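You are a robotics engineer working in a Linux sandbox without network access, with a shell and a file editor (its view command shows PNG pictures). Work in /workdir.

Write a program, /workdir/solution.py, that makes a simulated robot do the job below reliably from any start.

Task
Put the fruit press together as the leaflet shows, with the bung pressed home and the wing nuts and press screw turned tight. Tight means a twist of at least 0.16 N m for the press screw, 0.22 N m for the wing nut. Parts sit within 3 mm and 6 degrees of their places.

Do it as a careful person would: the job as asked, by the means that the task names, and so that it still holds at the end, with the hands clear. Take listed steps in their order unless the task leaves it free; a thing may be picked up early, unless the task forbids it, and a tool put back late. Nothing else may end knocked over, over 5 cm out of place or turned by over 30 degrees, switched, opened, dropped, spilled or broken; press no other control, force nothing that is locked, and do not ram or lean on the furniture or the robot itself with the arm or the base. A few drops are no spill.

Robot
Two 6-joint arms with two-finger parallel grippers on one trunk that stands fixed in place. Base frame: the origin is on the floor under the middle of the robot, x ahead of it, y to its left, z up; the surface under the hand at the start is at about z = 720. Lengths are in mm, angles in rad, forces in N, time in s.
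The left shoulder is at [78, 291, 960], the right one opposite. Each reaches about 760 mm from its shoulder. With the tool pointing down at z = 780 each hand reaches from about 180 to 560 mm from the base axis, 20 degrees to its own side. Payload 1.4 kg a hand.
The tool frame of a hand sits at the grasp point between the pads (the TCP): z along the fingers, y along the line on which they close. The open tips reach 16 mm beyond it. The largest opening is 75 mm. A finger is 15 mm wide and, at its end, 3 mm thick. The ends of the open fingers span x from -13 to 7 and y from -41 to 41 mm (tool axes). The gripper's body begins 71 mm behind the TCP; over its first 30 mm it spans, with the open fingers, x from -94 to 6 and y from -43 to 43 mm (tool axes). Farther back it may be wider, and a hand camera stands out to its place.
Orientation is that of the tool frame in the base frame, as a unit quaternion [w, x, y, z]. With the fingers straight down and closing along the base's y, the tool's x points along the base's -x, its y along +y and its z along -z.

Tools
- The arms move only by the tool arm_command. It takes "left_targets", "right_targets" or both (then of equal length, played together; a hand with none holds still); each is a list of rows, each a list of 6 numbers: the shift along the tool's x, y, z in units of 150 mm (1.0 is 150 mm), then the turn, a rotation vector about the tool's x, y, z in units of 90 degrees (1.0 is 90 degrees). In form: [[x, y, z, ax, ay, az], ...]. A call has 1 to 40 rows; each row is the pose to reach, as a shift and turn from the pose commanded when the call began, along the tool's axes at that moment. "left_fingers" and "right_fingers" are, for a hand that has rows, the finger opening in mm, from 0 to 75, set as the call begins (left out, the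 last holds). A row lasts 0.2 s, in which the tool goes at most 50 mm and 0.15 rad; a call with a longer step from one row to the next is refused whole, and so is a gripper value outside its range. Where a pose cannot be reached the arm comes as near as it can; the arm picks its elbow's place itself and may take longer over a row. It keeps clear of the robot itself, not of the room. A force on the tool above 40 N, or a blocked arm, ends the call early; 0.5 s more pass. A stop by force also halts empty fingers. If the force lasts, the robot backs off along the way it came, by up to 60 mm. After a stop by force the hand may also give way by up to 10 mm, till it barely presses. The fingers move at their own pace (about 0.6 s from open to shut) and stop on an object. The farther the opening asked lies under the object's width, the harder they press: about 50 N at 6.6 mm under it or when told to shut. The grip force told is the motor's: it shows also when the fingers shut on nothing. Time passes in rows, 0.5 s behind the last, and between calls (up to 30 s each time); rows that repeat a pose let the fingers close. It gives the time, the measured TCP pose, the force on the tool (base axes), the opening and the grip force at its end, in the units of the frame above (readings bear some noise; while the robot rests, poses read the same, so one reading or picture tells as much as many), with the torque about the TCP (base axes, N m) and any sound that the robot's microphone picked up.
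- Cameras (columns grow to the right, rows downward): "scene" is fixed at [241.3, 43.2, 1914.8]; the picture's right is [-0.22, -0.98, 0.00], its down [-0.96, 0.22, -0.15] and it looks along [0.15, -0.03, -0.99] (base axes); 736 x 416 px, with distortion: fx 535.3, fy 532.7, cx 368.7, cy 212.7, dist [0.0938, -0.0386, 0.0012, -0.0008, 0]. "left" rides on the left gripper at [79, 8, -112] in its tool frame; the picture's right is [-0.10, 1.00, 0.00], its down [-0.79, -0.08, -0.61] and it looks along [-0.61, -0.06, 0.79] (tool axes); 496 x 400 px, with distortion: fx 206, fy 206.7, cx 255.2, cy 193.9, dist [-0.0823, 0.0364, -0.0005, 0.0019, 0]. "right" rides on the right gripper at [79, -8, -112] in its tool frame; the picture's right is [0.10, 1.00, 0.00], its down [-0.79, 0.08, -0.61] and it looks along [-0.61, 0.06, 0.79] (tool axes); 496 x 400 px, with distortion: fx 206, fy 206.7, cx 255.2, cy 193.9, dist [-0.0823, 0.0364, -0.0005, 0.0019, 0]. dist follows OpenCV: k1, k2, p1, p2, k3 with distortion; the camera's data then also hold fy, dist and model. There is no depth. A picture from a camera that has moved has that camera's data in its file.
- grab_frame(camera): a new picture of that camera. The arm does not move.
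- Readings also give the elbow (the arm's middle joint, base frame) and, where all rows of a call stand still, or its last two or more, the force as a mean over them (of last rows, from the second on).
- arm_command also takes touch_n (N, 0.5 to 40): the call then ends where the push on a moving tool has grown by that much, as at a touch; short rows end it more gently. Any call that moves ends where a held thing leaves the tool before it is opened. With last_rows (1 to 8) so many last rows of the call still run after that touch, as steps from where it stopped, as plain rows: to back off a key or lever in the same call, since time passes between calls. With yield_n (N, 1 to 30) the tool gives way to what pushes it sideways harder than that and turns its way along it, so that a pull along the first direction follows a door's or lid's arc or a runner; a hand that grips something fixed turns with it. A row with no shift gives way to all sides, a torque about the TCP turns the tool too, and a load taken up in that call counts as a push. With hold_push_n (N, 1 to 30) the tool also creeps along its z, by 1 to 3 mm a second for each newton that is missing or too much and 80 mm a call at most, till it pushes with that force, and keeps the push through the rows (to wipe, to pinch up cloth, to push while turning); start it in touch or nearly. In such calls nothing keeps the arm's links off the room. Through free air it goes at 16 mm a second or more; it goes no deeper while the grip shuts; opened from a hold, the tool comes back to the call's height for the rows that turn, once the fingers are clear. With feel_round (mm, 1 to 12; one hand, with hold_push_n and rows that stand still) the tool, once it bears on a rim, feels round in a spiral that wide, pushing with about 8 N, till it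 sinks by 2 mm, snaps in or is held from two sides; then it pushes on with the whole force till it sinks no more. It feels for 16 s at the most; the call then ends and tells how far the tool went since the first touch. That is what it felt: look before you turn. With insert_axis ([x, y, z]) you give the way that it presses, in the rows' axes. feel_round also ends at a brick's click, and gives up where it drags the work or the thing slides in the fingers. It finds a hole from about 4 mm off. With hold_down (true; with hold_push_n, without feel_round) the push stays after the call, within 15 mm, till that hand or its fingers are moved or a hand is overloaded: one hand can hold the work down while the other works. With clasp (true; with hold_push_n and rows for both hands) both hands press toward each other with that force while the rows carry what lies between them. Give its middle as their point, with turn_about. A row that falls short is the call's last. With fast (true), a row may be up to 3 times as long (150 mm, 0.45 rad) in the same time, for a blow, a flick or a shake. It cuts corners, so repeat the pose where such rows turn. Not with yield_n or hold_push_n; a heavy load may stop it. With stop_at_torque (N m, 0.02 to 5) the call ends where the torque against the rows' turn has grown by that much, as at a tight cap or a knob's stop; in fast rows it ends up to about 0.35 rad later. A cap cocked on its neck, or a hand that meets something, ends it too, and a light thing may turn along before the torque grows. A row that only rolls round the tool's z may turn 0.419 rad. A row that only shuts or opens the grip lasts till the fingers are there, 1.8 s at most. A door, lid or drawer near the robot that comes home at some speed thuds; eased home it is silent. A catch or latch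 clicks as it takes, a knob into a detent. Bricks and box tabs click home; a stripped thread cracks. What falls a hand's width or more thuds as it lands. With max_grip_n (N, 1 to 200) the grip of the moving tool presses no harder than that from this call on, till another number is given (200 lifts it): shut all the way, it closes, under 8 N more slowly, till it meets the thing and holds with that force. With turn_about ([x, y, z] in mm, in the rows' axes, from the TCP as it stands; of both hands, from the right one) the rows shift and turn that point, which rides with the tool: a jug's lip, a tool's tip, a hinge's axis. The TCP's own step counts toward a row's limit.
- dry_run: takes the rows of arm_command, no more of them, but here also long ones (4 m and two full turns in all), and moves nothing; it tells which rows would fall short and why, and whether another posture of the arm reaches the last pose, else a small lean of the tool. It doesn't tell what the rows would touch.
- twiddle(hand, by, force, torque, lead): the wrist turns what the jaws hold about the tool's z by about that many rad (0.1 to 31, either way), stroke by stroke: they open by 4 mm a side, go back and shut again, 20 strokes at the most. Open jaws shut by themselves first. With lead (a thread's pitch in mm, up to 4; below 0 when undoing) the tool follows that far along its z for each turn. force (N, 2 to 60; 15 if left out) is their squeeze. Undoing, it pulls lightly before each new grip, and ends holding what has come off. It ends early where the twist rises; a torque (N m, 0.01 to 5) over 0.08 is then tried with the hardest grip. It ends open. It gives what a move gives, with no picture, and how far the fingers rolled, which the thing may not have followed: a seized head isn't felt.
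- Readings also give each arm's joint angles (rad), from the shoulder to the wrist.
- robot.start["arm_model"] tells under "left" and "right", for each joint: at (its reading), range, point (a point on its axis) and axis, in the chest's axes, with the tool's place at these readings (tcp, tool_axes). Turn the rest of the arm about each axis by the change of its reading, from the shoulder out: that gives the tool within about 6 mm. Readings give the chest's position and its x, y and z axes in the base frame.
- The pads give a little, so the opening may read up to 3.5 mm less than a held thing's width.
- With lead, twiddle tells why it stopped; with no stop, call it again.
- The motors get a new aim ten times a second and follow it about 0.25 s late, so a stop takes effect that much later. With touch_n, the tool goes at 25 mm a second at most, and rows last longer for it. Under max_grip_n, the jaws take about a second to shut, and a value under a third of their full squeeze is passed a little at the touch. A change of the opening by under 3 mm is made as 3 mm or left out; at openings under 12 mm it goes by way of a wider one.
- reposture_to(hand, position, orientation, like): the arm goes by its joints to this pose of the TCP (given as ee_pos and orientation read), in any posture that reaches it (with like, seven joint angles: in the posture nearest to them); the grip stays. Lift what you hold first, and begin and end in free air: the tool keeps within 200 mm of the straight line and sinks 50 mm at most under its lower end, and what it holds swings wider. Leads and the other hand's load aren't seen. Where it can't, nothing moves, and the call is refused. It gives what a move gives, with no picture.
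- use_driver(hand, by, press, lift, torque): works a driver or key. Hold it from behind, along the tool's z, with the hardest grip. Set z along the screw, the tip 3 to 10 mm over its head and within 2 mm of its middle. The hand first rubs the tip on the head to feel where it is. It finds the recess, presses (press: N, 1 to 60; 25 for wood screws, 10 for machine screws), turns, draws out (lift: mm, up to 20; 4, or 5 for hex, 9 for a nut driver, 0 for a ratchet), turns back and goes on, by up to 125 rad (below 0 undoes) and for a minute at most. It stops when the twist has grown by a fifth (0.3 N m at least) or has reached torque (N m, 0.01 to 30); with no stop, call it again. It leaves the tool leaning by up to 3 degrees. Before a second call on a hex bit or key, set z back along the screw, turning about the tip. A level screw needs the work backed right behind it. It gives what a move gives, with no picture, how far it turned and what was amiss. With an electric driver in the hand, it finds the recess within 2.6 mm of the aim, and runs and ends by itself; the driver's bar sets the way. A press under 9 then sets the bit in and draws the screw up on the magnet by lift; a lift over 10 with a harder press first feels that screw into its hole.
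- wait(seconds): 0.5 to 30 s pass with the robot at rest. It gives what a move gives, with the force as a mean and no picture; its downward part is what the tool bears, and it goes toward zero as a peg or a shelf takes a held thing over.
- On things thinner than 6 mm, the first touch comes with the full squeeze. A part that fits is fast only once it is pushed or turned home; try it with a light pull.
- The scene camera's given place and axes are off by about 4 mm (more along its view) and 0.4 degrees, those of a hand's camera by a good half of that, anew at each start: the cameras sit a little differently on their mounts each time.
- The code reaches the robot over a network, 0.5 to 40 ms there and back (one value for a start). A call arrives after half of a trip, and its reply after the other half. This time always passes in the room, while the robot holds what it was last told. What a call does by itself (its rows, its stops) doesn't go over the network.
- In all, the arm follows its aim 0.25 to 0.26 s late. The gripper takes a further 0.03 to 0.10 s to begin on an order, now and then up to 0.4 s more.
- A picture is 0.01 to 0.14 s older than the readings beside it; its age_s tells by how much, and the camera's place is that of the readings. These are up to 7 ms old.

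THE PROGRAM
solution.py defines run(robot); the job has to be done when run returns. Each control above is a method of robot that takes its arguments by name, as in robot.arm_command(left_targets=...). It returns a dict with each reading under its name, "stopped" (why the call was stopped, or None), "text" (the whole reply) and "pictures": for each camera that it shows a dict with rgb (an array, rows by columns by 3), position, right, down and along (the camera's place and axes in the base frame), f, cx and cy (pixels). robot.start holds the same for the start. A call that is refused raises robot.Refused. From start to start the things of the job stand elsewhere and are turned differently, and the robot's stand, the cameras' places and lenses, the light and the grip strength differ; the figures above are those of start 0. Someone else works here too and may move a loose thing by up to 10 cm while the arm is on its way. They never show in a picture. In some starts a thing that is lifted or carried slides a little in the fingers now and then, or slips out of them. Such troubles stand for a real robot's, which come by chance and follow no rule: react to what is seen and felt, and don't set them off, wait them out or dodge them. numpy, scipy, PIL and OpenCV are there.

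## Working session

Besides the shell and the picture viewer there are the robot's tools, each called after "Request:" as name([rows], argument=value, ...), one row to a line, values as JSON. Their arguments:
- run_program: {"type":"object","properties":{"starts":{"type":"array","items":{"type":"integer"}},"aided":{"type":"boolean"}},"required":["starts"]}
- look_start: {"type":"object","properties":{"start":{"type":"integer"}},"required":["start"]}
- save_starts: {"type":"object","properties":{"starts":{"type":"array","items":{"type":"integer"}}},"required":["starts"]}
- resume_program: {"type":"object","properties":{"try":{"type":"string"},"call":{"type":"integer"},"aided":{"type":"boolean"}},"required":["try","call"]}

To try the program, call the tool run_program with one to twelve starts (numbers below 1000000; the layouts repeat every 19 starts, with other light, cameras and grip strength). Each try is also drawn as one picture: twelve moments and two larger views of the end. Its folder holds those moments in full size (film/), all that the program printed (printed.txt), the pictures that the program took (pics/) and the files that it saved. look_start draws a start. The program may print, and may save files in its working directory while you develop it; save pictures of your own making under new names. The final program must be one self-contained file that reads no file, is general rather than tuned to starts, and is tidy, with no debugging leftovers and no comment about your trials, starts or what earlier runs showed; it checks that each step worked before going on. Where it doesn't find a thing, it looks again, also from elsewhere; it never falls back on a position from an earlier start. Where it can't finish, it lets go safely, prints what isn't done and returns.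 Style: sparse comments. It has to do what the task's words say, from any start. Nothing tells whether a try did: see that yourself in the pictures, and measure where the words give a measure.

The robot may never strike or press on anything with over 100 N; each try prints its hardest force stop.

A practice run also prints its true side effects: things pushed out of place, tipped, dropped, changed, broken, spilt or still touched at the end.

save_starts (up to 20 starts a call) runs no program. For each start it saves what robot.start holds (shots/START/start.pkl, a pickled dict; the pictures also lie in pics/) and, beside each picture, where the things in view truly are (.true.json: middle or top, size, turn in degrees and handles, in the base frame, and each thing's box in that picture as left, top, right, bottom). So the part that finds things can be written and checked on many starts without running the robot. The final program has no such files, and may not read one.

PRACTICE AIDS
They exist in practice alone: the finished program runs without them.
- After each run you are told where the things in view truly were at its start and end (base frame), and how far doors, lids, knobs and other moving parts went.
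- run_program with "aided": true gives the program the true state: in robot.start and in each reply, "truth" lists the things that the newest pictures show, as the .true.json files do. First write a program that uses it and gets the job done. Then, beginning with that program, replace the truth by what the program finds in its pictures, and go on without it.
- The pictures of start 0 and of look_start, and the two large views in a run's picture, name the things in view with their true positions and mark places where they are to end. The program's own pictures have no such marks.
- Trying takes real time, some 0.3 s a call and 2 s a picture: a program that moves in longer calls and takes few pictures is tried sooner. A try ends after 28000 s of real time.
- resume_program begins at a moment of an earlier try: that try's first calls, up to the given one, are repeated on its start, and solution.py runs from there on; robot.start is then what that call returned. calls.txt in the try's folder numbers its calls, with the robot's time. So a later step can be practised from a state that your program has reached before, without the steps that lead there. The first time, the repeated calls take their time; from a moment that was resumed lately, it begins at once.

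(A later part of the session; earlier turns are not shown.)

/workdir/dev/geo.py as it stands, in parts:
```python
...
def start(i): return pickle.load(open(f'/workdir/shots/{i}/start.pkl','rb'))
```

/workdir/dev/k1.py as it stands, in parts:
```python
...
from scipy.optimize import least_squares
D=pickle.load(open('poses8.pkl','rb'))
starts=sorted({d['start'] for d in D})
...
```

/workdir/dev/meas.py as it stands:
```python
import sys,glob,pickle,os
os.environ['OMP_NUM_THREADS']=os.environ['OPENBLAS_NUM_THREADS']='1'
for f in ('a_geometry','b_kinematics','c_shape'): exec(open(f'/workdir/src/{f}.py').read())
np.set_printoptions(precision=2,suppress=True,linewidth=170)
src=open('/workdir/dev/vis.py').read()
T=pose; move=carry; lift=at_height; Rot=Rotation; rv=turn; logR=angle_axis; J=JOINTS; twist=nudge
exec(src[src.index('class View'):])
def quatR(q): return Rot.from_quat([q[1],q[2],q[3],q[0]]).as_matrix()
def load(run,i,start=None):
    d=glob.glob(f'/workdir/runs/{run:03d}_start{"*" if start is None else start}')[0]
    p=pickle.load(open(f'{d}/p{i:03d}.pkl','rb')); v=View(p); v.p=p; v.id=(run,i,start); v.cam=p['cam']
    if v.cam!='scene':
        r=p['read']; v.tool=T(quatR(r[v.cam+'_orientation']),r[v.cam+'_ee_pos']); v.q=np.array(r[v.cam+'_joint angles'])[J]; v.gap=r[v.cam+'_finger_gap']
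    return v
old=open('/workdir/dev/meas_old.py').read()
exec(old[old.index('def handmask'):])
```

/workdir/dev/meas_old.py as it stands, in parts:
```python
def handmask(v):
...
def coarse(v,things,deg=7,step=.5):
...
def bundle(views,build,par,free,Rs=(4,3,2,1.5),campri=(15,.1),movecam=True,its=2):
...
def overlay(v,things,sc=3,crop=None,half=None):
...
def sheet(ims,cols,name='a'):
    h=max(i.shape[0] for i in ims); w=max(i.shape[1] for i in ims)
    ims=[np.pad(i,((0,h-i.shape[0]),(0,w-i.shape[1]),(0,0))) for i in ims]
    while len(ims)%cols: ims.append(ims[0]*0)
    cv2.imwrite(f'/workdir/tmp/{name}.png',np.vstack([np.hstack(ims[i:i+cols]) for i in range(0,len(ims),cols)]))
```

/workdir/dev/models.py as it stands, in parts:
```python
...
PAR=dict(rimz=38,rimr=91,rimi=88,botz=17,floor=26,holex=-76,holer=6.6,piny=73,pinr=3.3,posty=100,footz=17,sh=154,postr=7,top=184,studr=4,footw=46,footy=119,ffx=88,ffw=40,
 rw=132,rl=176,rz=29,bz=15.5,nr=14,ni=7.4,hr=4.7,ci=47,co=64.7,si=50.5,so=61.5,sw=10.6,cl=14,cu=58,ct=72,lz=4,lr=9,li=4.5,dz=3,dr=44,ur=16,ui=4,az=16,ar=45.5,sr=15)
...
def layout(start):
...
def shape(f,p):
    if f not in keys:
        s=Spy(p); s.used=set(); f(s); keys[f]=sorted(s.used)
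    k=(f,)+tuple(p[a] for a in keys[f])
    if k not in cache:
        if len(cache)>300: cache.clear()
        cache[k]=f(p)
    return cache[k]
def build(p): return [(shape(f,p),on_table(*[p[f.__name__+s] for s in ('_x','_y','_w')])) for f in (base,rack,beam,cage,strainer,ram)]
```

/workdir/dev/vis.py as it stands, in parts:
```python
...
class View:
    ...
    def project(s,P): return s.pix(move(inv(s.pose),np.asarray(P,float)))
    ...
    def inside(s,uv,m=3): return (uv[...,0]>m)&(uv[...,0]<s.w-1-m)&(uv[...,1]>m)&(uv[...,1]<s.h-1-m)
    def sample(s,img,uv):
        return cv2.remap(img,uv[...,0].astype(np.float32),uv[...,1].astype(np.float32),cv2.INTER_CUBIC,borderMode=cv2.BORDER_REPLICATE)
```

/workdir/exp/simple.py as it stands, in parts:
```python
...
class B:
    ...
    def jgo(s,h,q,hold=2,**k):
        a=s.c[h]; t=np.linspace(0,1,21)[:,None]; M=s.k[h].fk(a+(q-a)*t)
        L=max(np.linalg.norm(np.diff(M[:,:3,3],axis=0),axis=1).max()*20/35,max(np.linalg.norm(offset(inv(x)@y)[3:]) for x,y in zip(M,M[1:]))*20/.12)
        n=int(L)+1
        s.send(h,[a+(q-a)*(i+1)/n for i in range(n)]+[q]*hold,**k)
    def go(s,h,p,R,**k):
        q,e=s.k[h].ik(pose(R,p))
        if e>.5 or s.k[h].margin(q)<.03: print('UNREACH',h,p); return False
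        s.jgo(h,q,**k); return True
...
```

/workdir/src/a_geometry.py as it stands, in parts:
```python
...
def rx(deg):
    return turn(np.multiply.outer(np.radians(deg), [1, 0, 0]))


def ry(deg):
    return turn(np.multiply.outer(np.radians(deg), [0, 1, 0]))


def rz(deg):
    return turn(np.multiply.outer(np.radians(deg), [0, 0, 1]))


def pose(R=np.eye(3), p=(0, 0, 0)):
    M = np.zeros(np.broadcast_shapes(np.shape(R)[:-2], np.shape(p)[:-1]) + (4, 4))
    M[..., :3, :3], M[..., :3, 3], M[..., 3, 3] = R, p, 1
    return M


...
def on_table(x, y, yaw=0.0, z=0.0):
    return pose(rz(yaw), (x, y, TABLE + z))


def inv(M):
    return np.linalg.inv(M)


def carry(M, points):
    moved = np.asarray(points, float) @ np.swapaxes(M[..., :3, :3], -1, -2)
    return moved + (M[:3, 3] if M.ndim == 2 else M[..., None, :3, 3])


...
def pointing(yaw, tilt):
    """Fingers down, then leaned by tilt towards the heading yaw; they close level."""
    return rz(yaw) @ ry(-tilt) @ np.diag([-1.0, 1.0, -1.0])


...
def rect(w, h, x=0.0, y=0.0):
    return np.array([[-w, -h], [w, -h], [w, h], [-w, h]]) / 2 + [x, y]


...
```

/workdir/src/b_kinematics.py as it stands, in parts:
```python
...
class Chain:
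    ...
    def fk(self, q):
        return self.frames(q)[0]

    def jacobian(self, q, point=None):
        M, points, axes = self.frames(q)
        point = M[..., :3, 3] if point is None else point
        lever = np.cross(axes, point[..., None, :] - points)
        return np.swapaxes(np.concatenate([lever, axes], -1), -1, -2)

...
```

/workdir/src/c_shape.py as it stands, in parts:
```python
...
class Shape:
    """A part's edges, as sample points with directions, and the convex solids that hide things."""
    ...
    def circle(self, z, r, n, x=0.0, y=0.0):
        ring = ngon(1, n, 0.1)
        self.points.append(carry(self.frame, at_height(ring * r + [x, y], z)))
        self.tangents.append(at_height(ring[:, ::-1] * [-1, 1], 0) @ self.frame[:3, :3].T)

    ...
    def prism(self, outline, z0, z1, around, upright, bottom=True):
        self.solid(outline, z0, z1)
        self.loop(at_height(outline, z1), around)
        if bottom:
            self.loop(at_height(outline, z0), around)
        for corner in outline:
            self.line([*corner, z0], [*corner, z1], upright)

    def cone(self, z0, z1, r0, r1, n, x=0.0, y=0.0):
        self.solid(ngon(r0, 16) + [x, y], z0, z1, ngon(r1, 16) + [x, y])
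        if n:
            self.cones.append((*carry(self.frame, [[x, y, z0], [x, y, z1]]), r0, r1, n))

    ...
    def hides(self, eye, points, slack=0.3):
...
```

Request:
run_program(starts=[3])

```text
start 3: the program ran to its end; ended at 51 s after 29 calls; force stops 2, the hardest at 56 N; side effects: none; picture: runs/009_start3/film.png
truly, at the start (base frame, mm): strainer disc middle [330.0, 464.0, 730.0], turned 4.0 degrees; basket cage middle [523.0, 385.0, 756.0], turned -17.0 degrees; stave middle [496.0, -82.0, 773.0], turned 0.0 degrees; stave middle [496.0, -124.0, 773.0], turned 0.0 degrees; stave middle [496.0, -166.0, 773.0], turned 0.0 degrees; stave middle [496.0, -208.0, 773.0], turned 0.0 degrees; stave middle [540.0, -82.0, 773.0], turned 0.0 degrees; stave middle [540.0, -124.0, 773.0], turned 0.0 degrees; stave middle [540.0, -166.0, 773.0], turned 0.0 degrees; stave middle [540.0, -208.0, 773.0], turned 0.0 degrees; stave middle [584.0, -82.0, 773.0], turned 0.0 degrees; stave middle [584.0, -124.0, 773.0], turned 0.0 degrees; stave middle [584.0, -166.0, 773.0], turned 0.0 degrees; stave middle [584.0, -208.0, 773.0], turned 0.0 degrees; press ram middle [356.0, 288.0, 764.0], turned -97.0 degrees; cross beam middle [311.0, 62.0, 733.0], turned 83.0 degrees
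truly, at the end (base frame, mm): strainer disc middle [330.0, 464.0, 730.0], turned 4.0 degrees; basket cage middle [523.0, 385.0, 756.0], turned -17.0 degrees; stave middle [496.0, -82.0, 773.0], turned 0.0 degrees; stave middle [496.0, -124.0, 773.0], turned 0.0 degrees; stave middle [496.0, -166.0, 773.0], turned 0.0 degrees; stave middle [496.0, -208.0, 773.0], turned 0.0 degrees; stave middle [540.0, -82.0, 773.0], turned 0.0 degrees; stave middle [540.0, -124.0, 773.0], turned 0.0 degrees; stave middle [540.0, -166.0, 773.0], turned 0.0 degrees; stave middle [540.0, -208.0, 773.0], turned 0.0 degrees; stave middle [584.0, -82.0, 773.0], turned 0.0 degrees; stave middle [584.0, -124.0, 773.0], turned 0.0 degrees; stave middle [584.0, -166.0, 773.0], turned 0.0 degrees; stave middle [584.0, -208.0, 773.0], turned 0.0 degrees; press ram middle [356.0, 288.0, 764.0], turned -97.0 degrees; cross beam middle [311.0, 62.0, 733.0], turned 83.0 degrees
 pose is now the measured one
STOP right [] stopped in row 4 (right hand): the force on the tool passed its limit at 40 N (the readings are from after the stop); the commanded pose is now the measured one
(0, 790) [ 332.9 -161.8  796.9] [ 0.6  1.   0.4 -0.9  0.3  0.8] [ 0.5 -0.2  0.8] [-0.02, 0.04, 0.04]
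(0, 770) [ 334.7 -160.9  777.1] [ 0.6  1.   0.6 -0.8  0.3  0.8] [ 0.2 -0.1  1. ] [-0.01, 0.05, 0.02]
(0, 760) [ 333.5 -160.8  766.8] [ 0.5  1.1  0.2 -0.7  0.3  0.8] [-0.  -0.3  0.9] [-0.01, 0.02, 0.03]
(0, 750) [ 335.5 -159.8  757.5] [ 0.5  1.2  0.5 -0.7  0.3  0.8] [ 0.3 -0.1  1.6] [-0.05, -0.01, 0.04]
(0, 740) [ 339.3 -156.9  753.6] [ 0.3  2.2  0.7 -0.9  0.2  0.6] [-1.2  0.6  6.9] [-0.2, -0.33, 0.06]
(0, 730) [ 339.9 -157.6  752.1] [ 0.1  3.6  0.9 -2.5 -0.7 -0.1] [-3.2  0.3 13.7] [-0.3, -0.82, -0.04]
(0, 720) [ 341.8 -158.6  750.3] [-0.2  5.   1.1 -3.9 -2.  -0.7] [-5.   0.3 20.6] [-0.38, -1.27, -0.06]
(0, 700) [ 345.  -160.3  751.3] [0. 0. 0. 0. 0. 0.] [-9.6  0.7 31.4] [-0.19, -0.52, 0.08]
(1, 790) [ 330.6 -160.6  788.8] [ 0.5 -0.5  0.4 -0.3  0.7  0.3] [ 0.3 -0.1  1.3] [0.03, 0.06, 0.02]
(1, 770) [ 329.9 -160.1  768.5] [ 0.4 -0.5  0.4 -0.4  0.7  0.2] [ 0.6 -0.7  1.3] [-0.01, 0.01, 0.0]
(1, 760) [ 330.2 -160.   759.9] [ 0.4 -0.1  0.2 -0.3  0.7  0.2] [ 0.5 -0.5  1.8] [0.02, 0.04, 0.02]
(1, 750) [ 330.3 -159.9  749.3] [ 0.4 -0.2  0.3 -0.3  0.7  0.2] [ 0.3 -0.2  1.3] [0.02, 0.05, 0.04]
(1, 740) [ 328.8 -160.1  739.6] [ 0.3 -0.   0.4 -1.1  0.7  0.2] [-1.4 -0.9  6.7] [0.0, 0.09, 0.05]
(1, 730) [ 327.9 -160.7  738.5] [ 0.3  2.6  0.1 -3.4  0.7  0.2] [-8.1 -3.9 26.1] [-0.12, 0.18, 0.01]
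(1, 720) [ 329.2 -161.2  738.8] [0. 0. 0. 0. 0. 0.] [-11.7  -5.5  36.7] [-0.07, 0.16, 0.04]
(2, 790) [ 332.4 -157.2  794.8] [ 0.2  0.4  1.  -1.1  0.7  0.2] [ 0.5 -0.3  1.1] [0.03, 0.01, 0.0]
(2, 770) [ 332.1 -157.4  774.2] [ 0.2  0.4  0.9 -1.1  0.7  0.2] [ 0.3 -0.5  1. ] [0.02, 0.1, 0.06]
(2, 760) [ 331.3 -157.8  763.6] [ 0.2  0.4  0.7 -1.1  0.7  0.2] [0.2 0.1 1.1] [0.02, 0.03, 0.01]
(2, 750) [ 331.4 -157.7  753.7] [ 0.2  0.4  0.7 -1.   0.7  0.1] [ 0.3 -0.1  1.3] [-0.02, 0.02, 0.01]
(2, 740) [ 337.5 -154.9  748.2] [ 0.   1.1  1.  -0.6  0.3  0.1] [-1.1  0.2  4.7] [-0.14, -0.26, -0.06]
(2, 730) [ 340.7 -157.2  744.9] [-0.4  2.5  0.9 -1.6 -1.8 -0.8] [-5.9  0.8 12.4] [-0.42, -1.01, -0.18]
(2, 720) [ 345.1 -159.   741.8] [-0.9  3.7  1.  -2.4 -4.1 -1.6] [-10.7   1.7  20.7] [-0.73, -1.69, -0.35]
(2, 700) [ 352.6 -162.   739.4] [0. 0. 0. 0. 0. 0.] [-18.9   2.5  33.4] [-0.35, -0.65, -0.15]
```

```bash
cd /workdir && cat > exp/stiff.py <<'EOF'
def run(robot):
    b=B(robot); h='left'; k=b.k[h]; log=[]; K=np.array([150,150,150,15,15,15.])
    def rec(tag): log.append((tag,b.c[h].copy(),b.q(h),np.r_[b.last.get(h+'_mean force',b.last[h+'_contact_force']),b.last[h+'_ft_torque']],b.last['time']))
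    for n,(p,y,t) in enumerate((([420,480,0],20,0),([520,480,0],20,30),([420,480,0],-30,20))):
        R=pointing(y,t); p=np.array(p,float)
        b.go(h,p+[0,0,900],R,left_fingers=0)
        for z in range(760,700,-4):
            b.go(h,p+[0,0,z],R,hold=3); rec((n,z))
            if log[-1][3][2]>4: break
        q=b.q(h); J=k.jacobian(q)[:3]/1000
        for F in ((0,0,8),(0,0,16),(0,0,26),(8,0,20),(-8,0,20),(0,8,20),(0,-8,20),(0,0,20),(0,0,8)):
            b.jgo(h,q-J.T@F/K,hold=4); rec((n,F))
        b.go(h,p+[0,0,900],R)
    pickle.dump(log,open('log.pkl','wb'))
    np.set_printoptions(precision=1,suppress=True,linewidth=200)
    for tag,c,q,F,t in log:
        if F[2]>3: print(tag,k.fk(q)[:3,3],np.degrees(c-q),F[:3])
    X=np.array([c-q for _,c,q,F,t in log if F[2]>3]); Y=np.array([-(k.jacobian(q)/np.repeat([1000,1],3)[:,None]).T@F for _,c,q,F,t in log if F[2]>3])
    print([np.polyfit(X[:,j],Y[:,j],1).round(2).tolist() for j in range(6)],[np.corrcoef(X[:,j],Y[:,j])[0,1].round(2) for j in range(6)])
EOF
cat src/a_geometry.py src/b_kinematics.py exp/simple.py exp/stiff.py | sed 's/q,e=s.k\[h\].ik(pose(R,p))/q,e=s.k[h].ik(pose(R,p)),0/' > solution.py
```

```text
(no output)
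```

Request:
run_program(starts=[9])

```text
start 9: the program ran to its end; ended at 102 s after 64 calls; force stops 0; side effects: none; picture: runs/010_start9/film.png
truly, at the start (base frame, mm): strainer disc middle [357.0, 316.0, 730.0], turned -2.0 degrees; basket cage middle [542.0, 191.0, 756.0], turned -117.0 degrees; stave middle [496.0, -232.0, 773.0], turned 0.0 degrees; stave middle [496.0, -274.0, 773.0], turned 0.0 degrees; stave middle [496.0, -316.0, 773.0], turned 0.0 degrees; stave middle [496.0, -358.0, 773.0], turned 0.0 degrees; stave middle [540.0, -232.0, 773.0], turned 0.0 degrees; stave middle [540.0, -274.0, 773.0], turned 0.0 degrees; stave middle [540.0, -316.0, 773.0], turned 0.0 degrees; stave middle [540.0, -358.0, 773.0], turned 0.0 degrees; stave middle [584.0, -232.0, 773.0], turned 0.0 degrees; stave middle [584.0, -274.0, 773.0], turned 0.0 degrees; stave middle [584.0, -316.0, 773.0], turned 0.0 degrees; stave middle [584.0, -358.0, 773.0], turned 0.0 degrees; press ram middle [355.0, 144.0, 764.0], turned 142.0 degrees; cross beam middle [354.0, -90.0, 733.0], turned -82.0 degrees
truly, at the end (base frame, mm): strainer disc middle [357.0, 316.0, 730.0], turned -2.0 degrees; basket cage middle [542.0, 191.0, 756.0], turned -117.0 degrees; stave middle [496.0, -232.0, 773.0], turned 0.0 degrees; stave middle [496.0, -274.0, 773.0], turned 0.0 degrees; stave middle [496.0, -316.0, 773.0], turned 0.0 degrees; stave middle [496.0, -358.0, 773.0], turned 0.0 degrees; stave middle [540.0, -232.0, 773.0], turned 0.0 degrees; stave middle [540.0, -274.0, 773.0], turned 0.0 degrees; stave middle [540.0, -316.0, 773.0], turned 0.0 degrees; stave middle [540.0, -358.0, 773.0], turned 0.0 degrees; stave middle [584.0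, -232.0, 773.0], turned 0.0 degrees; stave middle [584.0, -274.0, 773.0], turned 0.0 degrees; stave middle [584.0, -316.0, 773.0], turned 0.0 degrees; stave middle [584.0, -358.0, 773.0], turned 0.0 degrees; press ram middle [355.0, 144.0, 764.0], turned 142.0 degrees; cross beam middle [354.0, -90.0, 733.0], turned -82.0 degrees
 1.6 -3.6 -0.3  0. ] [-1.  -0.3 11.8]
(0, (8, 0, 20)) [423.9 484.4 734.6] [-0.3  3.4  2.4  3.3  1.6 -0.3] [ 2.9 -0.7 10.6]
(0, (-8, 0, 20)) [429.8 481.7 735.1] [ 0.4  2.4  0.3 -9.1 -2.2  0.5] [-4.8 -0.5  9.4]
(0, (0, 8, 20)) [428.  480.8 735. ] [ 1.   3.2  1.8  0.3 -4.5  1.2] [ 0.9  3.5 11.6]
(0, (0, -8, 20)) [426.9 486.  734.9] [-0.8  2.6  0.8 -5.8  4.1 -1. ] [ 0.1 -3.9  9.2]
(0, (0, 0, 20)) [427.4 483.8 734.9] [ 0.1  2.9  1.3 -2.7 -0.2  0.1] [ 0.7  0.1 11.4]
(0, (0, 0, 8)) [427.1 483.7 735.4] [ 0.1  1.2  0.5 -1.1 -0.   0.1] [ 0.2 -0.5  7. ]
(1, 724) [524.5 485.5 740. ] [ 0.3  1.7  0.8 -1.5 -0.3  0.6] [-1.8 -0.1  4.8]
(1, (0, 0, 8)) [523.3 486.5 739.7] [ 0.1  1.5  0.9  2.5 -0.1  0.1] [-1.3  0.   5.4]
(1, (0, 0, 16)) [523.  485.6 739.1] [ 0.   2.9  1.7  5.  -0.2  0. ] [0.2 0.6 6.7]
(1, (0, 0, 26)) [521.6 486.1 737.9] [ 0.1  4.6  2.8  8.1 -0.2  0. ] [ 1.7  1.  12.5]
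(1, (8, 0, 20)) [519.  488.7 737.4] [-0.2  4.1  3.2 12.3  1.4 -0.3] [ 3.8  0.6 10.8]
(1, (-8, 0, 20)) [524.3 485.4 739.5] [ 0.6  3.   1.   0.1 -1.9  0.5] [-2.8  0.8  8.5]
(1, (0, 8, 20)) [521.7 483.4 737.5] [ 1.4  3.7  2.6  8.5 -4.6  1.2] [ 0.2  3.8 10.9]
(1, (0, -8, 20)) [521.4 491.2 739.4] [-0.9  3.4  1.7  3.9  4.1 -1. ] [ 1.  -2.8  8.8]
(1, (0, 0, 20)) [522.1 486.6 738.1] [ 0.1  3.5  2.1  6.3 -0.3  0.1] [ 1.4  0.6 10.5]
(1, (0, 0, 8)) [523.2 486.8 739.7] [ 0.1  1.5  0.9  2.5 -0.2  0. ] [-1.7 -0.5  6.8]
(2, 728) [425.4 484.5 738.8] [-0.   1.3  0.7 -0.8 -0.6 -0.1] [-0.1 -0.2  3.3]
(2, 724) [425.4 484.5 738.8] [-0.   1.9  0.7 -1.4 -0.6 -0.1] [-0.8 -0.3  6.1]
(2, (0, 0, 8)) [424.8 484.4 738.7] [ 0.   1.2  0.6  0.7  0.3 -0.1] [-0.7 -0.6  5.7]
(2, (0, 0, 16)) [423.8 484.6 737.6] [ 0.1  2.3  1.2  1.7  0.5 -0.1] [0.7 0.2 7.4]
(2, (0, 0, 26)) [423.3 484.8 736.8] [0.1 3.6 2.  2.7 0.8 0.1] [ 0.9 -0.2 11.7]
(2, (8, 0, 20)) [420.1 484.9 736.4] [-0.4  3.3  2.6  8.   2.7  0.6] [ 3.8 -0.  10.1]
(2, (-8, 0, 20)) [426.9 482.1 738.1] [ 0.2  2.3  0.5 -4.3 -1.4 -0.6] [-3.6 -0.4  9.1]
(2, (0, 8, 20)) [423.3 480.5 737. ] [ 0.8  3.1  2.2  5.  -3.7  1. ] [ 0.2  2.9 10.3]
(2, (0, -8, 20)) [423.9 487.  737.9] [-0.9  2.5  1.  -1.4  4.9 -1.1] [ 0.6 -3.9  8.1]
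(2, (0, 0, 20)) [423.7 484.5 737.1] [ 0.   2.7  1.6  2.   0.6 -0. ] [-0.3 -0.7 10.5]
(2, (0, 0, 8)) [424.8 484.4 738.7] [ 0.   1.2  0.6  0.7  0.3 -0.1] [-0.6 -0.5  7. ]
[[85.33, -0.09], [74.02, 0.22], [83.05, -0.14], [8.64, 0.02], [8.32, 0.03], [7.47, -0.0]] [np.float64(0.97), np.float64(0.92), np.float64(0.96), np.float64(0.98), np.float64(0.98), np.float64(0.92)]
```

```bash
cd /workdir/dev
cat > m6.py <<'EOF'
from m5 import *
par={**PAR,**layout(1)}; th=build(par)
V={i:load(5,i) for i in range(1,20)}
for v in V.values(): coarse(v,th)
bundle(list(V.values()),build,par,[],Rs=(5,4,3))
bundle(list(V.values()),build,par,['beam_w','beam_x','beam_y'],Rs=(2,1.5),its=1)
print({i:v.fit for i,v in V.items()})
pickle.dump({i:v.pose for i,v in V.items()},open('poses5.pkl','wb'))
def rect_(v,c,z,half=30,s=7):
    a=np.arange(half,-half,-1/s); X,Y=np.meshgrid(c[0]+a,c[1]+a,indexing='ij'); im=v.sample(v.rgb,v.project(np.stack([X,Y,X*0+z],-1)))[:,:,::-1].copy()
    for k in range(0,2*half,10): im[k*s,::3]=255; im[::3,k*s]=255
    return im
def at(i,col,row,z): v=V[i]; return v.onz([[v.w-1-col,v.h-1-row]],z)[0]
a=at(3,165+215/5.5,245+220/5.5,729); b=at(3,355+160/5.5,225+190/5.5,729); print(a,b)
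sheet([rect_(V[i],a.round(),730.4) for i in (2,3,4,7)]+[rect_(V[i],b.round(),730.4) for i in (2,3,8,9)],4)
EOF
python3 m6.py
```

```text
{1: (689, 0.75), 2: (258, 0.78), 3: (168, 0.74), 4: (306, 0.7), 5: (398, 0.75), 6: (100, 0.8), 7: (612, 0.72), 8: (584, 0.83), 9: (510, 0.84), 10: (479, 0.77), 11: (441, 0.75), 12: (396, 0.71), 13: (622, 0.78), 14: (578, 0.86), 15: (417, 0.84), 16: (274, 0.79), 17: (547, 0.86), 18: (465, 0.76), 19: (996, 0.8)}
[ 298.1  -219.02  729.  ] [ 336.05 -355.32  729.  ]
```

View /workdir/tmp/a.png

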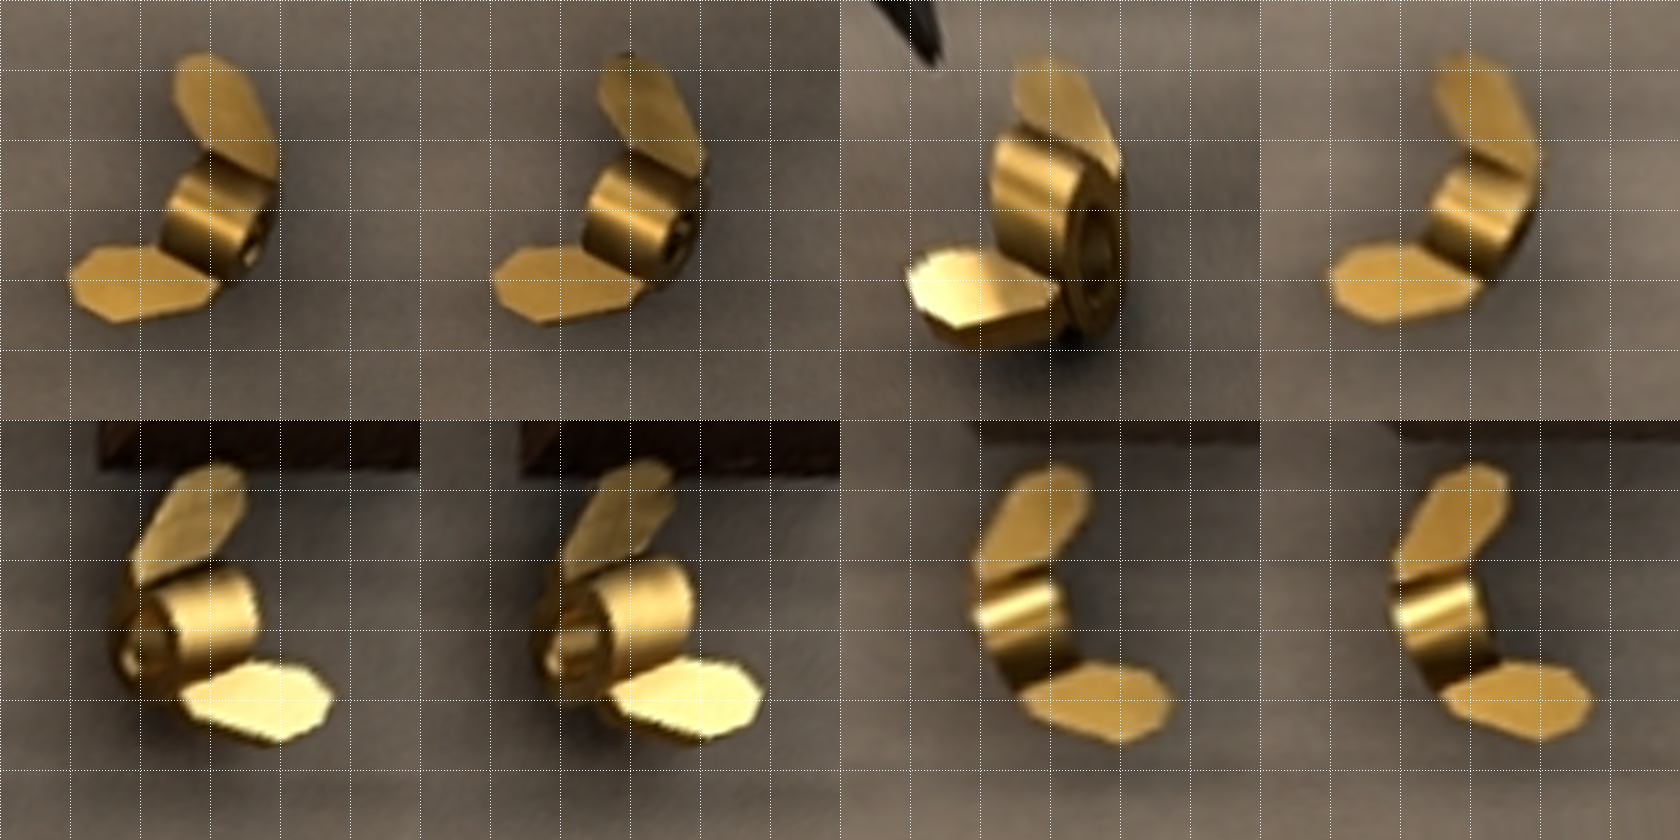

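```bash
cd /workdir/dev && cat > m7.py <<'EOF'
from m5 import *
import models
par={**PAR,**layout(1)}
P5=pickle.load(open('poses5.pkl','rb')); V={i:load(5,i) for i in range(1,20)}
for i,v in V.items(): v.pose=P5[i]
def nut(p):
    s=Shape(); s.cone(0,p['nh'],p['nr0'],p['nr1'],2); s.circle(0,p['nr0'],14); s.circle(p['nh'],p['nr1'],14); s.circle(0,p['nb'],8); s.circle(p['nh'],p['nb'],8)
    w=np.array([[p[f'wx{i}'],p[f'wz{i}']] for i in range(6)])
    for a in (0,180):
        s.frame=pose(rz(a)@rx(90)); s.prism(w,-p['wt'],p['wt'],[5,3,2,3,4,0],0)
    return s
def screw(p):
    s=Shape(); s.cone(0,p['s0'],p['sr0'],p['sr0'],20); s.cone(p['s0'],102,p['hr0'],p['hr0'],4); s.circle(102,p['hr0'],16); s.circle(p['s0'],p['hr0'],16)
    s.frame=pose(ry(90),(0,0,p['barz']))
    for g in (-1,1): s.cone(g*12,g*42,p['barr'],p['barr'],8); s.circle(g*42,p['barr'],10)
    return s
def block(p):
    s=Shape(); s.prism(rect(p['bw'],p['bl']),0,p['bh'],6,5); s.circle(p['bh'],p['bb'],10); return s
par.update(nh=10,nr0=8.4,nr1=8,nb=4.3,wt=2,s0=80,sr0=6,hr0=11,barz=93,barr=6,bw=50,bl=50,bh=45,bb=7.5)
for i,(x,z) in enumerate([(8,1.5),(20,10.5),(20,17.5),(18,21),(12.5,19),(7.8,10)]): par[f'wx{i}']=x; par[f'wz{i}']=z
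par.update(n1x=295,n1y=-224.5,n1w=59,n1r=0,n1z=8.4,n2x=334,n2y=-346,n2w=-76,n2r=0,n2z=8.4,kx=390,ky=-370,kw=0,sx=390,sy=-370,sw_=90,sa=0,sb=0)
def lying(p,n): return on_table(p[n+'x'],p[n+'y'],p[n+'w'],p[n+'z'])@pose(rz(90)@ry(0)@rz(-90))@pose(ry(90)@rz(90+p[n+'r']))
def build2(p):
    return build(p)[:3]+[(shape(nut,p),lying(p,'n1')),(shape(nut,p),lying(p,'n2')),(shape(block,p),on_table(p['kx'],p['ky'],p['kw'])),(shape(screw,p),on_table(p['sx'],p['sy'],0,4)@pose(rx(p['sa'])@ry(p['sb'])@rz(p['sw_'])))]
if __name__=='__main__':
    def at(i,col,row,z): v=V[i]; return v.onz([[v.w-1-col,v.h-1-row]],z)[0]
    print(at(10,205+190/5.5,255+85/5.5,826),at(11,50+597-400,600+0,826))
    c=at(10,205+190/5.5,255+85/5.5,826); par.update(kx=c[0],ky=c[1],sx=c[0],sy=c[1])
    W=[V[i] for i in (1,2,3,4,5,7,8,9,10,11,12)]
    pos=['n1x','n1y','n1w','n2x','n2y','n2w','kx','ky','sx','sy','sw_','bw','bl','bh']
    bundle(W,build2,par,pos,Rs=(6,5,4,3,3),its=1)
    free=pos+['n1r','n2r','n1z','n2z','nh','nr0','nr1','nb','wt','s0','sr0','hr0','barz','barr','bb','kw','sa','sb']+[f'w{a}{i}' for i in range(6) for a in 'xz' if a+str(i)!='z3']
    bundle(W,build2,par,free,Rs=(3,2.5,2,1.5,1.5,1.5),its=1)
    print({k:round(float(par[k]),1) for k in free}); th=build2(par)
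    sheet([overlay(V[i],th,6,th[k][1][:3,3]+[0,0,z],35) for i,k,z in ((3,3,0),(4,3,0),(5,3,0),(4,4,0),(10,6,80),(12,6,80),(10,5,30),(12,5,30))],4)
EOF
python3 m7.py
```

```text
[ 388.02 -370.53  826.  ] [ 214.96 -381.83  826.  ]
{'n1x': 294.5, 'n1y': -225.5, 'n1w': 62.7, 'n2x': 334.7, 'n2y': -346.6, 'n2w': -68.4, 'kx': 390.4, 'ky': -370.0, 'sx': 390.1, 'sy': -370.4, 'sw_': 89.8, 'bw': 51.5, 'bl': 51.5, 'bh': 49.8, 'n1r': 0.1, 'n2r': 0.2, 'n1z': 8.9, 'n2z': 9.0, 'nh': 11.0, 'nr0': 8.4, 'nr1': 8.3, 'nb': 4.5, 'wt': 1.7, 's0': 80.1, 'sr0': 5.8, 'hr0': 10.6, 'barz': 92.4, 'barr': 6.4, 'bb': 7.3, 'kw': 0.1, 'sa': -0.4, 'sb': -0.0, 'wx0': 9.2, 'wz0': 0.1, 'wx1': 20.1, 'wz1': 11.1, 'wx2': 20.2, 'wz2': 18.2, 'wx3': 17.2, 'wx4': 11.9, 'wz4': 19.3, 'wx5': 7.1, 'wz5': 10.4}
```

View /workdir/tmp/a.png

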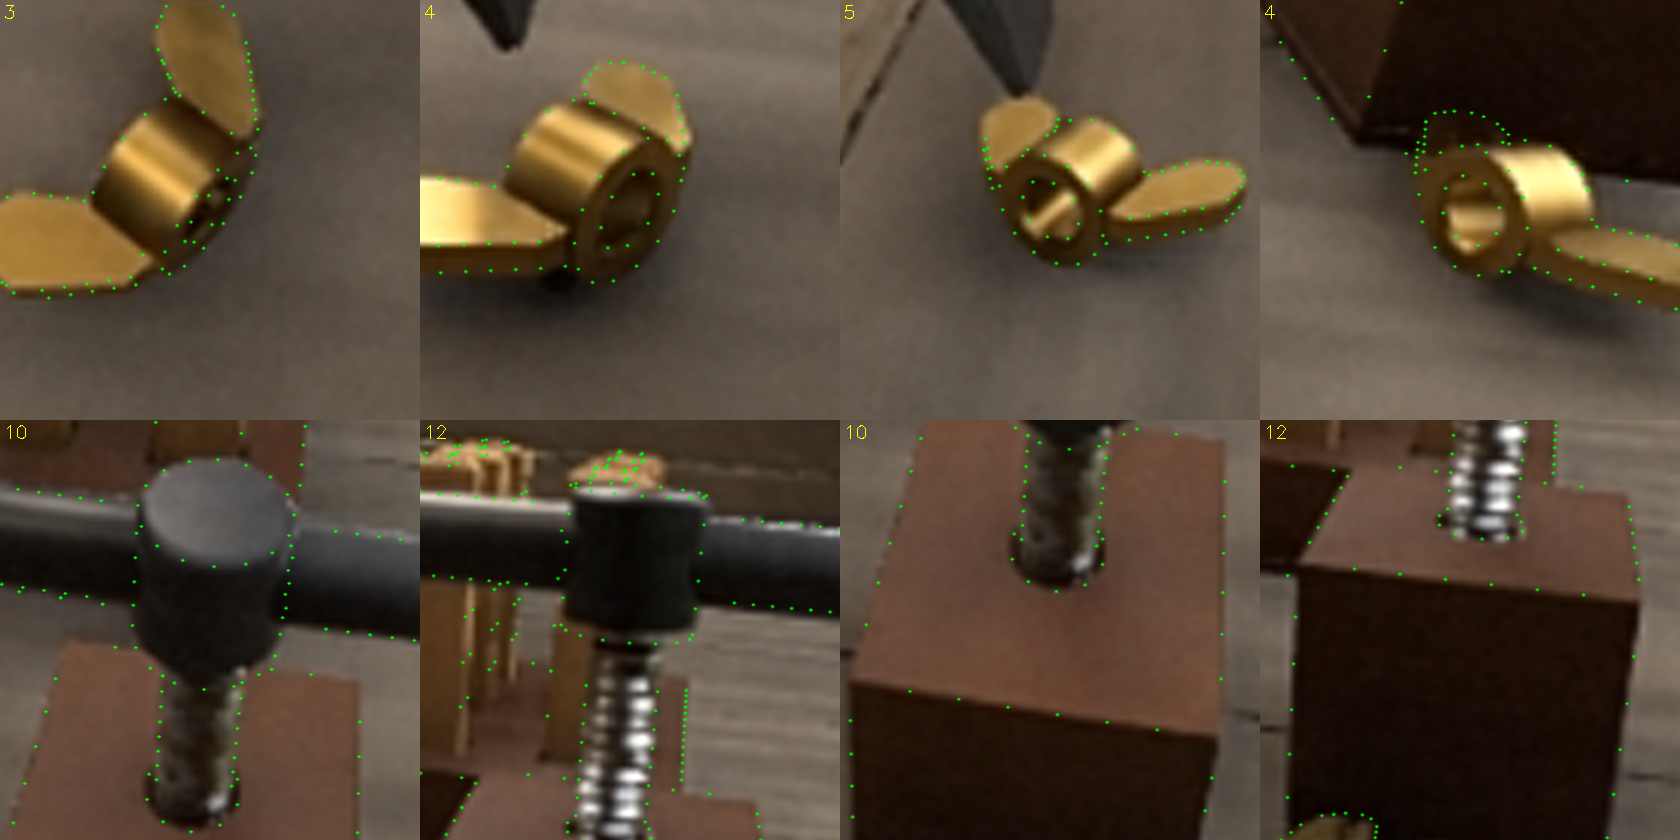

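```bash
cd /workdir/dev && cat > m8.py <<'EOF'
from m7 import *
def at(i,col,row,z): v=V[i]; return v.onz([[v.w-1-col,v.h-1-row]],z)[0]
c=at(7,50+968-800,554-400,729); print(c)
ims=[]
for i,v in V.items():
    uv=v.project([c])[0]
    if v.inside(uv) and not handmask(v)[int(uv[1]),int(uv[0])]:
        im=cv2.resize(cv2.getRectSubPix(v.rgb[:,:,::-1].copy(),(50,50),tuple(uv)),None,fx=6,fy=6,interpolation=cv2.INTER_CUBIC)[::-1,::-1].copy(); cv2.putText(im,str(i),(3,18),0,.6,(0,255,255),1); ims.append(im)
for d in pickle.load(open('poses8.pkl','rb')):
    B={8:(408,10),10:(400,-60),4:(600,-72)}.get(d['start'])
    if B is None or d['fit'][1]<.6: continue
    v=load(8,d['i'],d['start']); v.pose=d['pose']; c=np.r_[B,729]; uv=v.project([c])[0]
    if np.linalg.norm(c-v.pose[:3,3])<300 and v.inside(uv,25) and not handmask(v)[int(uv[1]),int(uv[0])]:
        im=cv2.resize(cv2.getRectSubPix(v.rgb[:,:,::-1].copy(),(50,50),tuple(uv)),None,fx=6,fy=6,interpolation=cv2.INTER_CUBIC)[::-1,::-1].copy(); cv2.putText(im,f"{d['start']}:{d['i']}",(3,18),0,.6,(0,255,255),1); ims.append(im)
sheet(ims[:20],5)
EOF
python3 m8.py
```

```text
[ 593.46 -144.05  729.  ]
```

View /workdir/tmp/a.png

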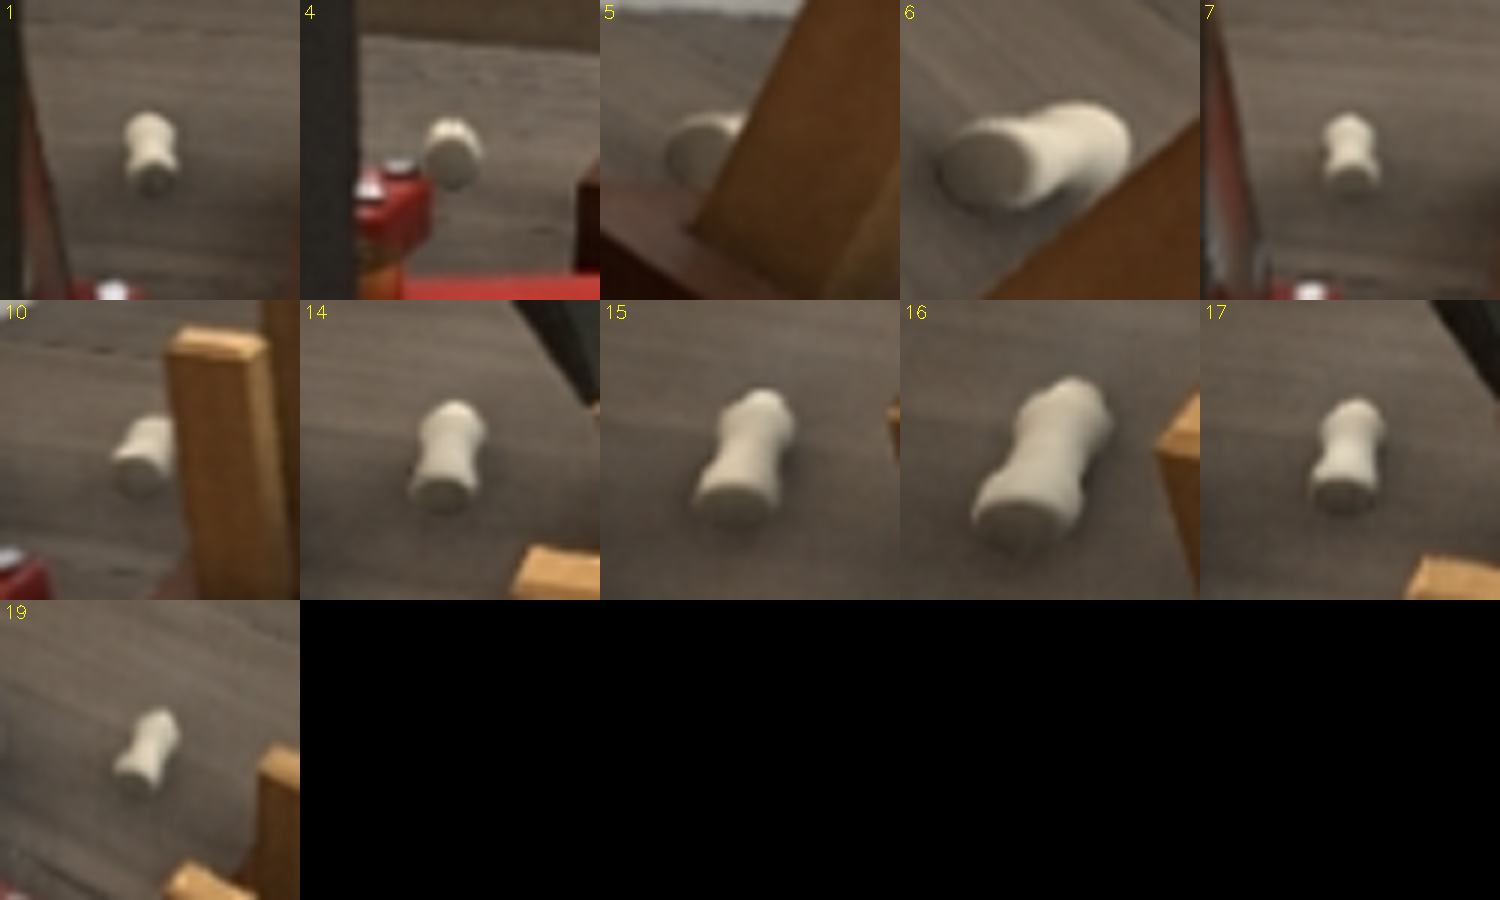

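```bash
cd /workdir/dev
cat > v2.py <<'EOF'
from m7 import *
for s in range(19):
    st=pickle.load(open(f'/workdir/shots/{s}/start.pkl','rb')); p=st['pictures']['scene']; print(s,np.round(p['position']),round(p['f']),p['rgb'].shape,np.round(st['left_ee_pos']),np.round(st['right_ee_pos']), st['pictures']['left']['rgb'].shape,round(st['pictures']['left']['f']))
print({k:v for k,v in st['pictures']['left'].items() if k!='rgb'})
F={}
def feat(v):
    X,Y=np.meshgrid(np.arange(290,660,12.),np.arange(-400,500,12.)); P=np.stack([X,Y,X*0+720],-1).reshape(-1,3); uv=v.project(P); ok=v.inside(uv)&(carry(inv(v.pose),P)[:,2]>50); uv=uv[ok]; i=uv.astype(int); uv=uv[handmask(v)[i[:,1],i[:,0]]==0]
    L=np.log(v.img+8); t=np.median(v.sample(L,uv[None])[0],0); L=L-t
    return np.stack([L.mean(2),L[...,0]-L[...,1],L[...,1]-L[...,2]],-1),uv
rng=np.random.default_rng(0)
SM={2:[(427,-82),(432,-366)],3:[(419,194),(402,-116)],5:[(637,-38),(537,-101)],8:[(507,-25),(306,-106)],9:[(546,-176),(366,-274)]}
for d in pickle.load(open('poses8.pkl','rb')):
    if d['fit'][1]<.7 or (d['i']-1)%14>4: continue
    v=load(8,d['i'],d['start']); v.pose=d['pose']; par2={**par,**layout(d['start'])}; th=build(par2); f,uv=feat(v); m=handmask(v)
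    F.setdefault('table',[]).append(v.sample(f,uv[None])[0])
    by=par2['base_y']; th+= [(shape(block,par),on_table(390,by-330)),(shape(screw,par),on_table(390,by-330,90,4))]
    for nm,k,sel in (('tray',0,[0]),('rack',1,[0]),('stave',1,range(1,13)),('beam',2,[0]),('cage',3,range(60)),('strainer',4,[0,1]),('ram',5,[0,1]),('block',6,[0]),('screw',7,[1,2,3])):
        sh,M=th[k]; P=np.vstack([sh.solids[j].mean(0)+.75*(sh.solids[j]-sh.solids[j].mean(0)) for j in sel]); P=carry(M,P); uv=v.project(P); ok=v.inside(uv); i=uv[ok].astype(int); ok[ok]=m[i[:,1],i[:,0]]==0
        for j,(s2,M2) in enumerate(th):
            if j!=k and ok.any(): ok[ok]=~s2.hides(carry(inv(M2),v.pose[:3,3]),carry(inv(M2),P[ok]))
        if ok.any(): F.setdefault(nm,[]).append(v.sample(f,uv[ok][None])[0])
for i,v in V.items():
    f,_=feat(v); th=build2({**par,'n1x':294.5,'n1y':-225.5,'n1w':62.7,'n2x':334.7,'n2y':-346.6,'n2w':-68.4}); m=handmask(v)
    for nm,P in (('nut',np.vstack([carry(M,s.mean(0)+.6*(s-s.mean(0))) for sh,M in th[3:5] for s in sh.solids])),('bung',np.array([593.5,-144,731])+rng.uniform(-1,1,(30,3))*[8,3,3])):
        uv=v.project(P); ok=v.inside(uv)&(carry(inv(v.pose),P)[:,2]>50); j=uv[ok].astype(int); ok[ok]=m[j[:,1],j[:,0]]==0
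        if ok.any() and (nm=='nut' or i in(1,7,14,15,16,17,19)): F.setdefault(nm,[]).append(v.sample(f,uv[ok][None])[0])
for k,a in F.items(): a=np.vstack(a); print(k,len(a),*np.percentile(a,[8,30,50,70,92],axis=0).T)
EOF
python3 v2.py
```

```text
0 [ 241.   43. 1915.] 535 (416, 736, 3) [ 295.  161. 1023.] [ 268. -456. 1020.] (400, 496, 3) 206
1 [ 124.  -12. 1889.] 561 (416, 736, 3) [ 306.  297. 1019.] [ 204. -519. 1021.] (400, 496, 3) 206
2 [ -46.  277. 2162.] 561 (416, 736, 3) [ 263.   67. 1024.] [ 226. -502. 1020.] (400, 496, 3) 206
3 [ 107.  -15. 1925.] 497 (416, 736, 3) [ 282.  182. 1023.] [ 276. -440. 1020.] (400, 496, 3) 206
4 [ 248.   69. 1894.] 561 (416, 736, 3) [ 307.  300. 1020.] [ 290. -268. 1023.] (400, 496, 3) 206
5 [ 224. -570. 1706.] 473 (416, 736, 3) [ 306.  297. 1020.] [ 238. -484. 1022.] (400, 496, 3) 206
6 [  99.  187. 1855.] 430 (416, 736, 3) [ 306.  296. 1020.] [ 314. -238. 1023.] (400, 496, 3) 206
7 [-254. -815. 1838.] 561 (416, 736, 3) [ 248.  117. 1022.] [ 258. -470. 1020.] (400, 496, 3) 206
8 [ 184.  -30. 1928.] 561 (416, 736, 3) [ 296.  153. 1024.] [ 263. -463. 1019.] (400, 496, 3) 206
9 [ 229.  169. 1804.] 418 (416, 736, 3) [ 306.  298. 1020.] [ 328. -279. 1023.] (400, 496, 3) 206
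10 [-133.  915. 1678.] 561 (416, 736, 3) [ 306.  300. 1019.] [ 242. -488. 1021.] (400, 496, 3) 206
11 [ 217.  -37. 1898.] 561 (416, 736, 3) [ 300.  143. 1023.] [ 271. -450. 1020.] (400, 496, 3) 206
12 [  32.  336. 2166.] 525 (416, 736, 3) [ 263.   66. 1023.] [ 232. -487. 1021.] (400, 496, 3) 206
13 [ 188.  293. 1922.] 399 (416, 736, 3) [ 248.  113. 1023.] [ 251. -476. 1021.] (400, 496, 3) 206
14 [ 146.  140. 1823.] 550 (416, 736, 3) [ 306.  297. 1020.] [ 305. -251. 1022.] (400, 496, 3) 206
15 [ -46.  144. 2156.] 561 (416, 736, 3) [ 252.  103. 1023.] [ 278. -183. 1023.] (400, 496, 3) 206
16 [ 231.  189. 1884.] 342 (416, 736, 3) [ 262.   79. 1024.] [ 313. -239. 1023.] (400, 496, 3) 206
17 [  58.  843. 1406.] 400 (416, 736, 3) [ 258.   93. 1023.] [ 313. -240. 1023.] (400, 496, 3) 206
18 [ 206.  132. 1864.] 470 (416, 736, 3) [ 306.  301. 1016.] [ 227. -500. 1022.] (400, 496, 3) 206
{'position': array([ 226.8,  307.8, 1128. ]), 'right': array([0.11, 0.99, 0.01]), 'down': array([ 0.78, -0.1 ,  0.61]), 'along': array([ 0.61, -0.06, -0.79]), 'f': 206.0, 'cx': 255.2, 'cy': 193.9, 'fy': 206.7, 'dist': array([-0.08,  0.04, -0.  ,  0.  ,  0.  ]), 'model': 'radial', 'age_s': 0.03}
table 104983 [-0.68 -0.19 -0.    0.09  0.39] [-0.14 -0.04 -0.02  0.02  0.32] [-0.15 -0.02 -0.    0.01  0.31]
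tray 1857 [-0.17  0.25  0.43  0.64  0.9 ] [-0.19 -0.16 -0.14 -0.12 -0.03] [-0.21 -0.18 -0.16 -0.14 -0.09]
rack 456 [-0.79 -0.62 -0.54 -0.44 -0.21] [0.13 0.18 0.2  0.22 0.27] [0.08 0.15 0.2  0.31 0.41]
stave 5212 [-0.69 -0.49 -0.36 -0.2   0.21] [0.1  0.15 0.18 0.2  0.23] [0.26 0.32 0.36 0.39 0.45]
beam 364 [-0.41 -0.14 -0.07  0.02  0.27] [0.44 0.64 0.72 0.78 0.89] [-0.14 -0.06 -0.04 -0.01  0.03]
cage 15445 [-1.3  -0.89 -0.65 -0.41 -0.11] [0.41 0.67 0.81 0.92 1.14] [-0.09 -0.01  0.03  0.08  0.16]
strainer 1622 [0.02 0.55 0.67 0.76 0.82] [-0.18 -0.16 -0.15 -0.14 -0.12] [-0.17 -0.15 -0.14 -0.13 -0.11]
ram 2287 [-0.51 -0.26  0.05  0.19  0.3 ] [0.12 0.15 0.17 0.2  0.24] [0.24 0.28 0.31 0.37 0.44]
block 253 [-1.14 -0.99 -0.86 -0.66 -0.28] [0.16 0.22 0.25 0.31 0.35] [0.08 0.14 0.2  0.3  0.35]
screw 2846 [-1.3  -0.9  -0.67 -0.47 -0.21] [-0.18 -0.14 -0.11 -0.08 -0.01] [-0.19 -0.15 -0.12 -0.09 -0.01]
nut 1173 [-0.87 -0.27  0.25  0.45  0.82] [-0.06  0.02  0.07  0.11  0.21] [0.33 0.45 0.52 0.62 0.86]
bung 210 [0.76 0.82 0.87 0.91 0.96] [-0.16 -0.14 -0.13 -0.12 -0.12] [-0.08 -0.04 -0.03 -0.02 -0.01]
```

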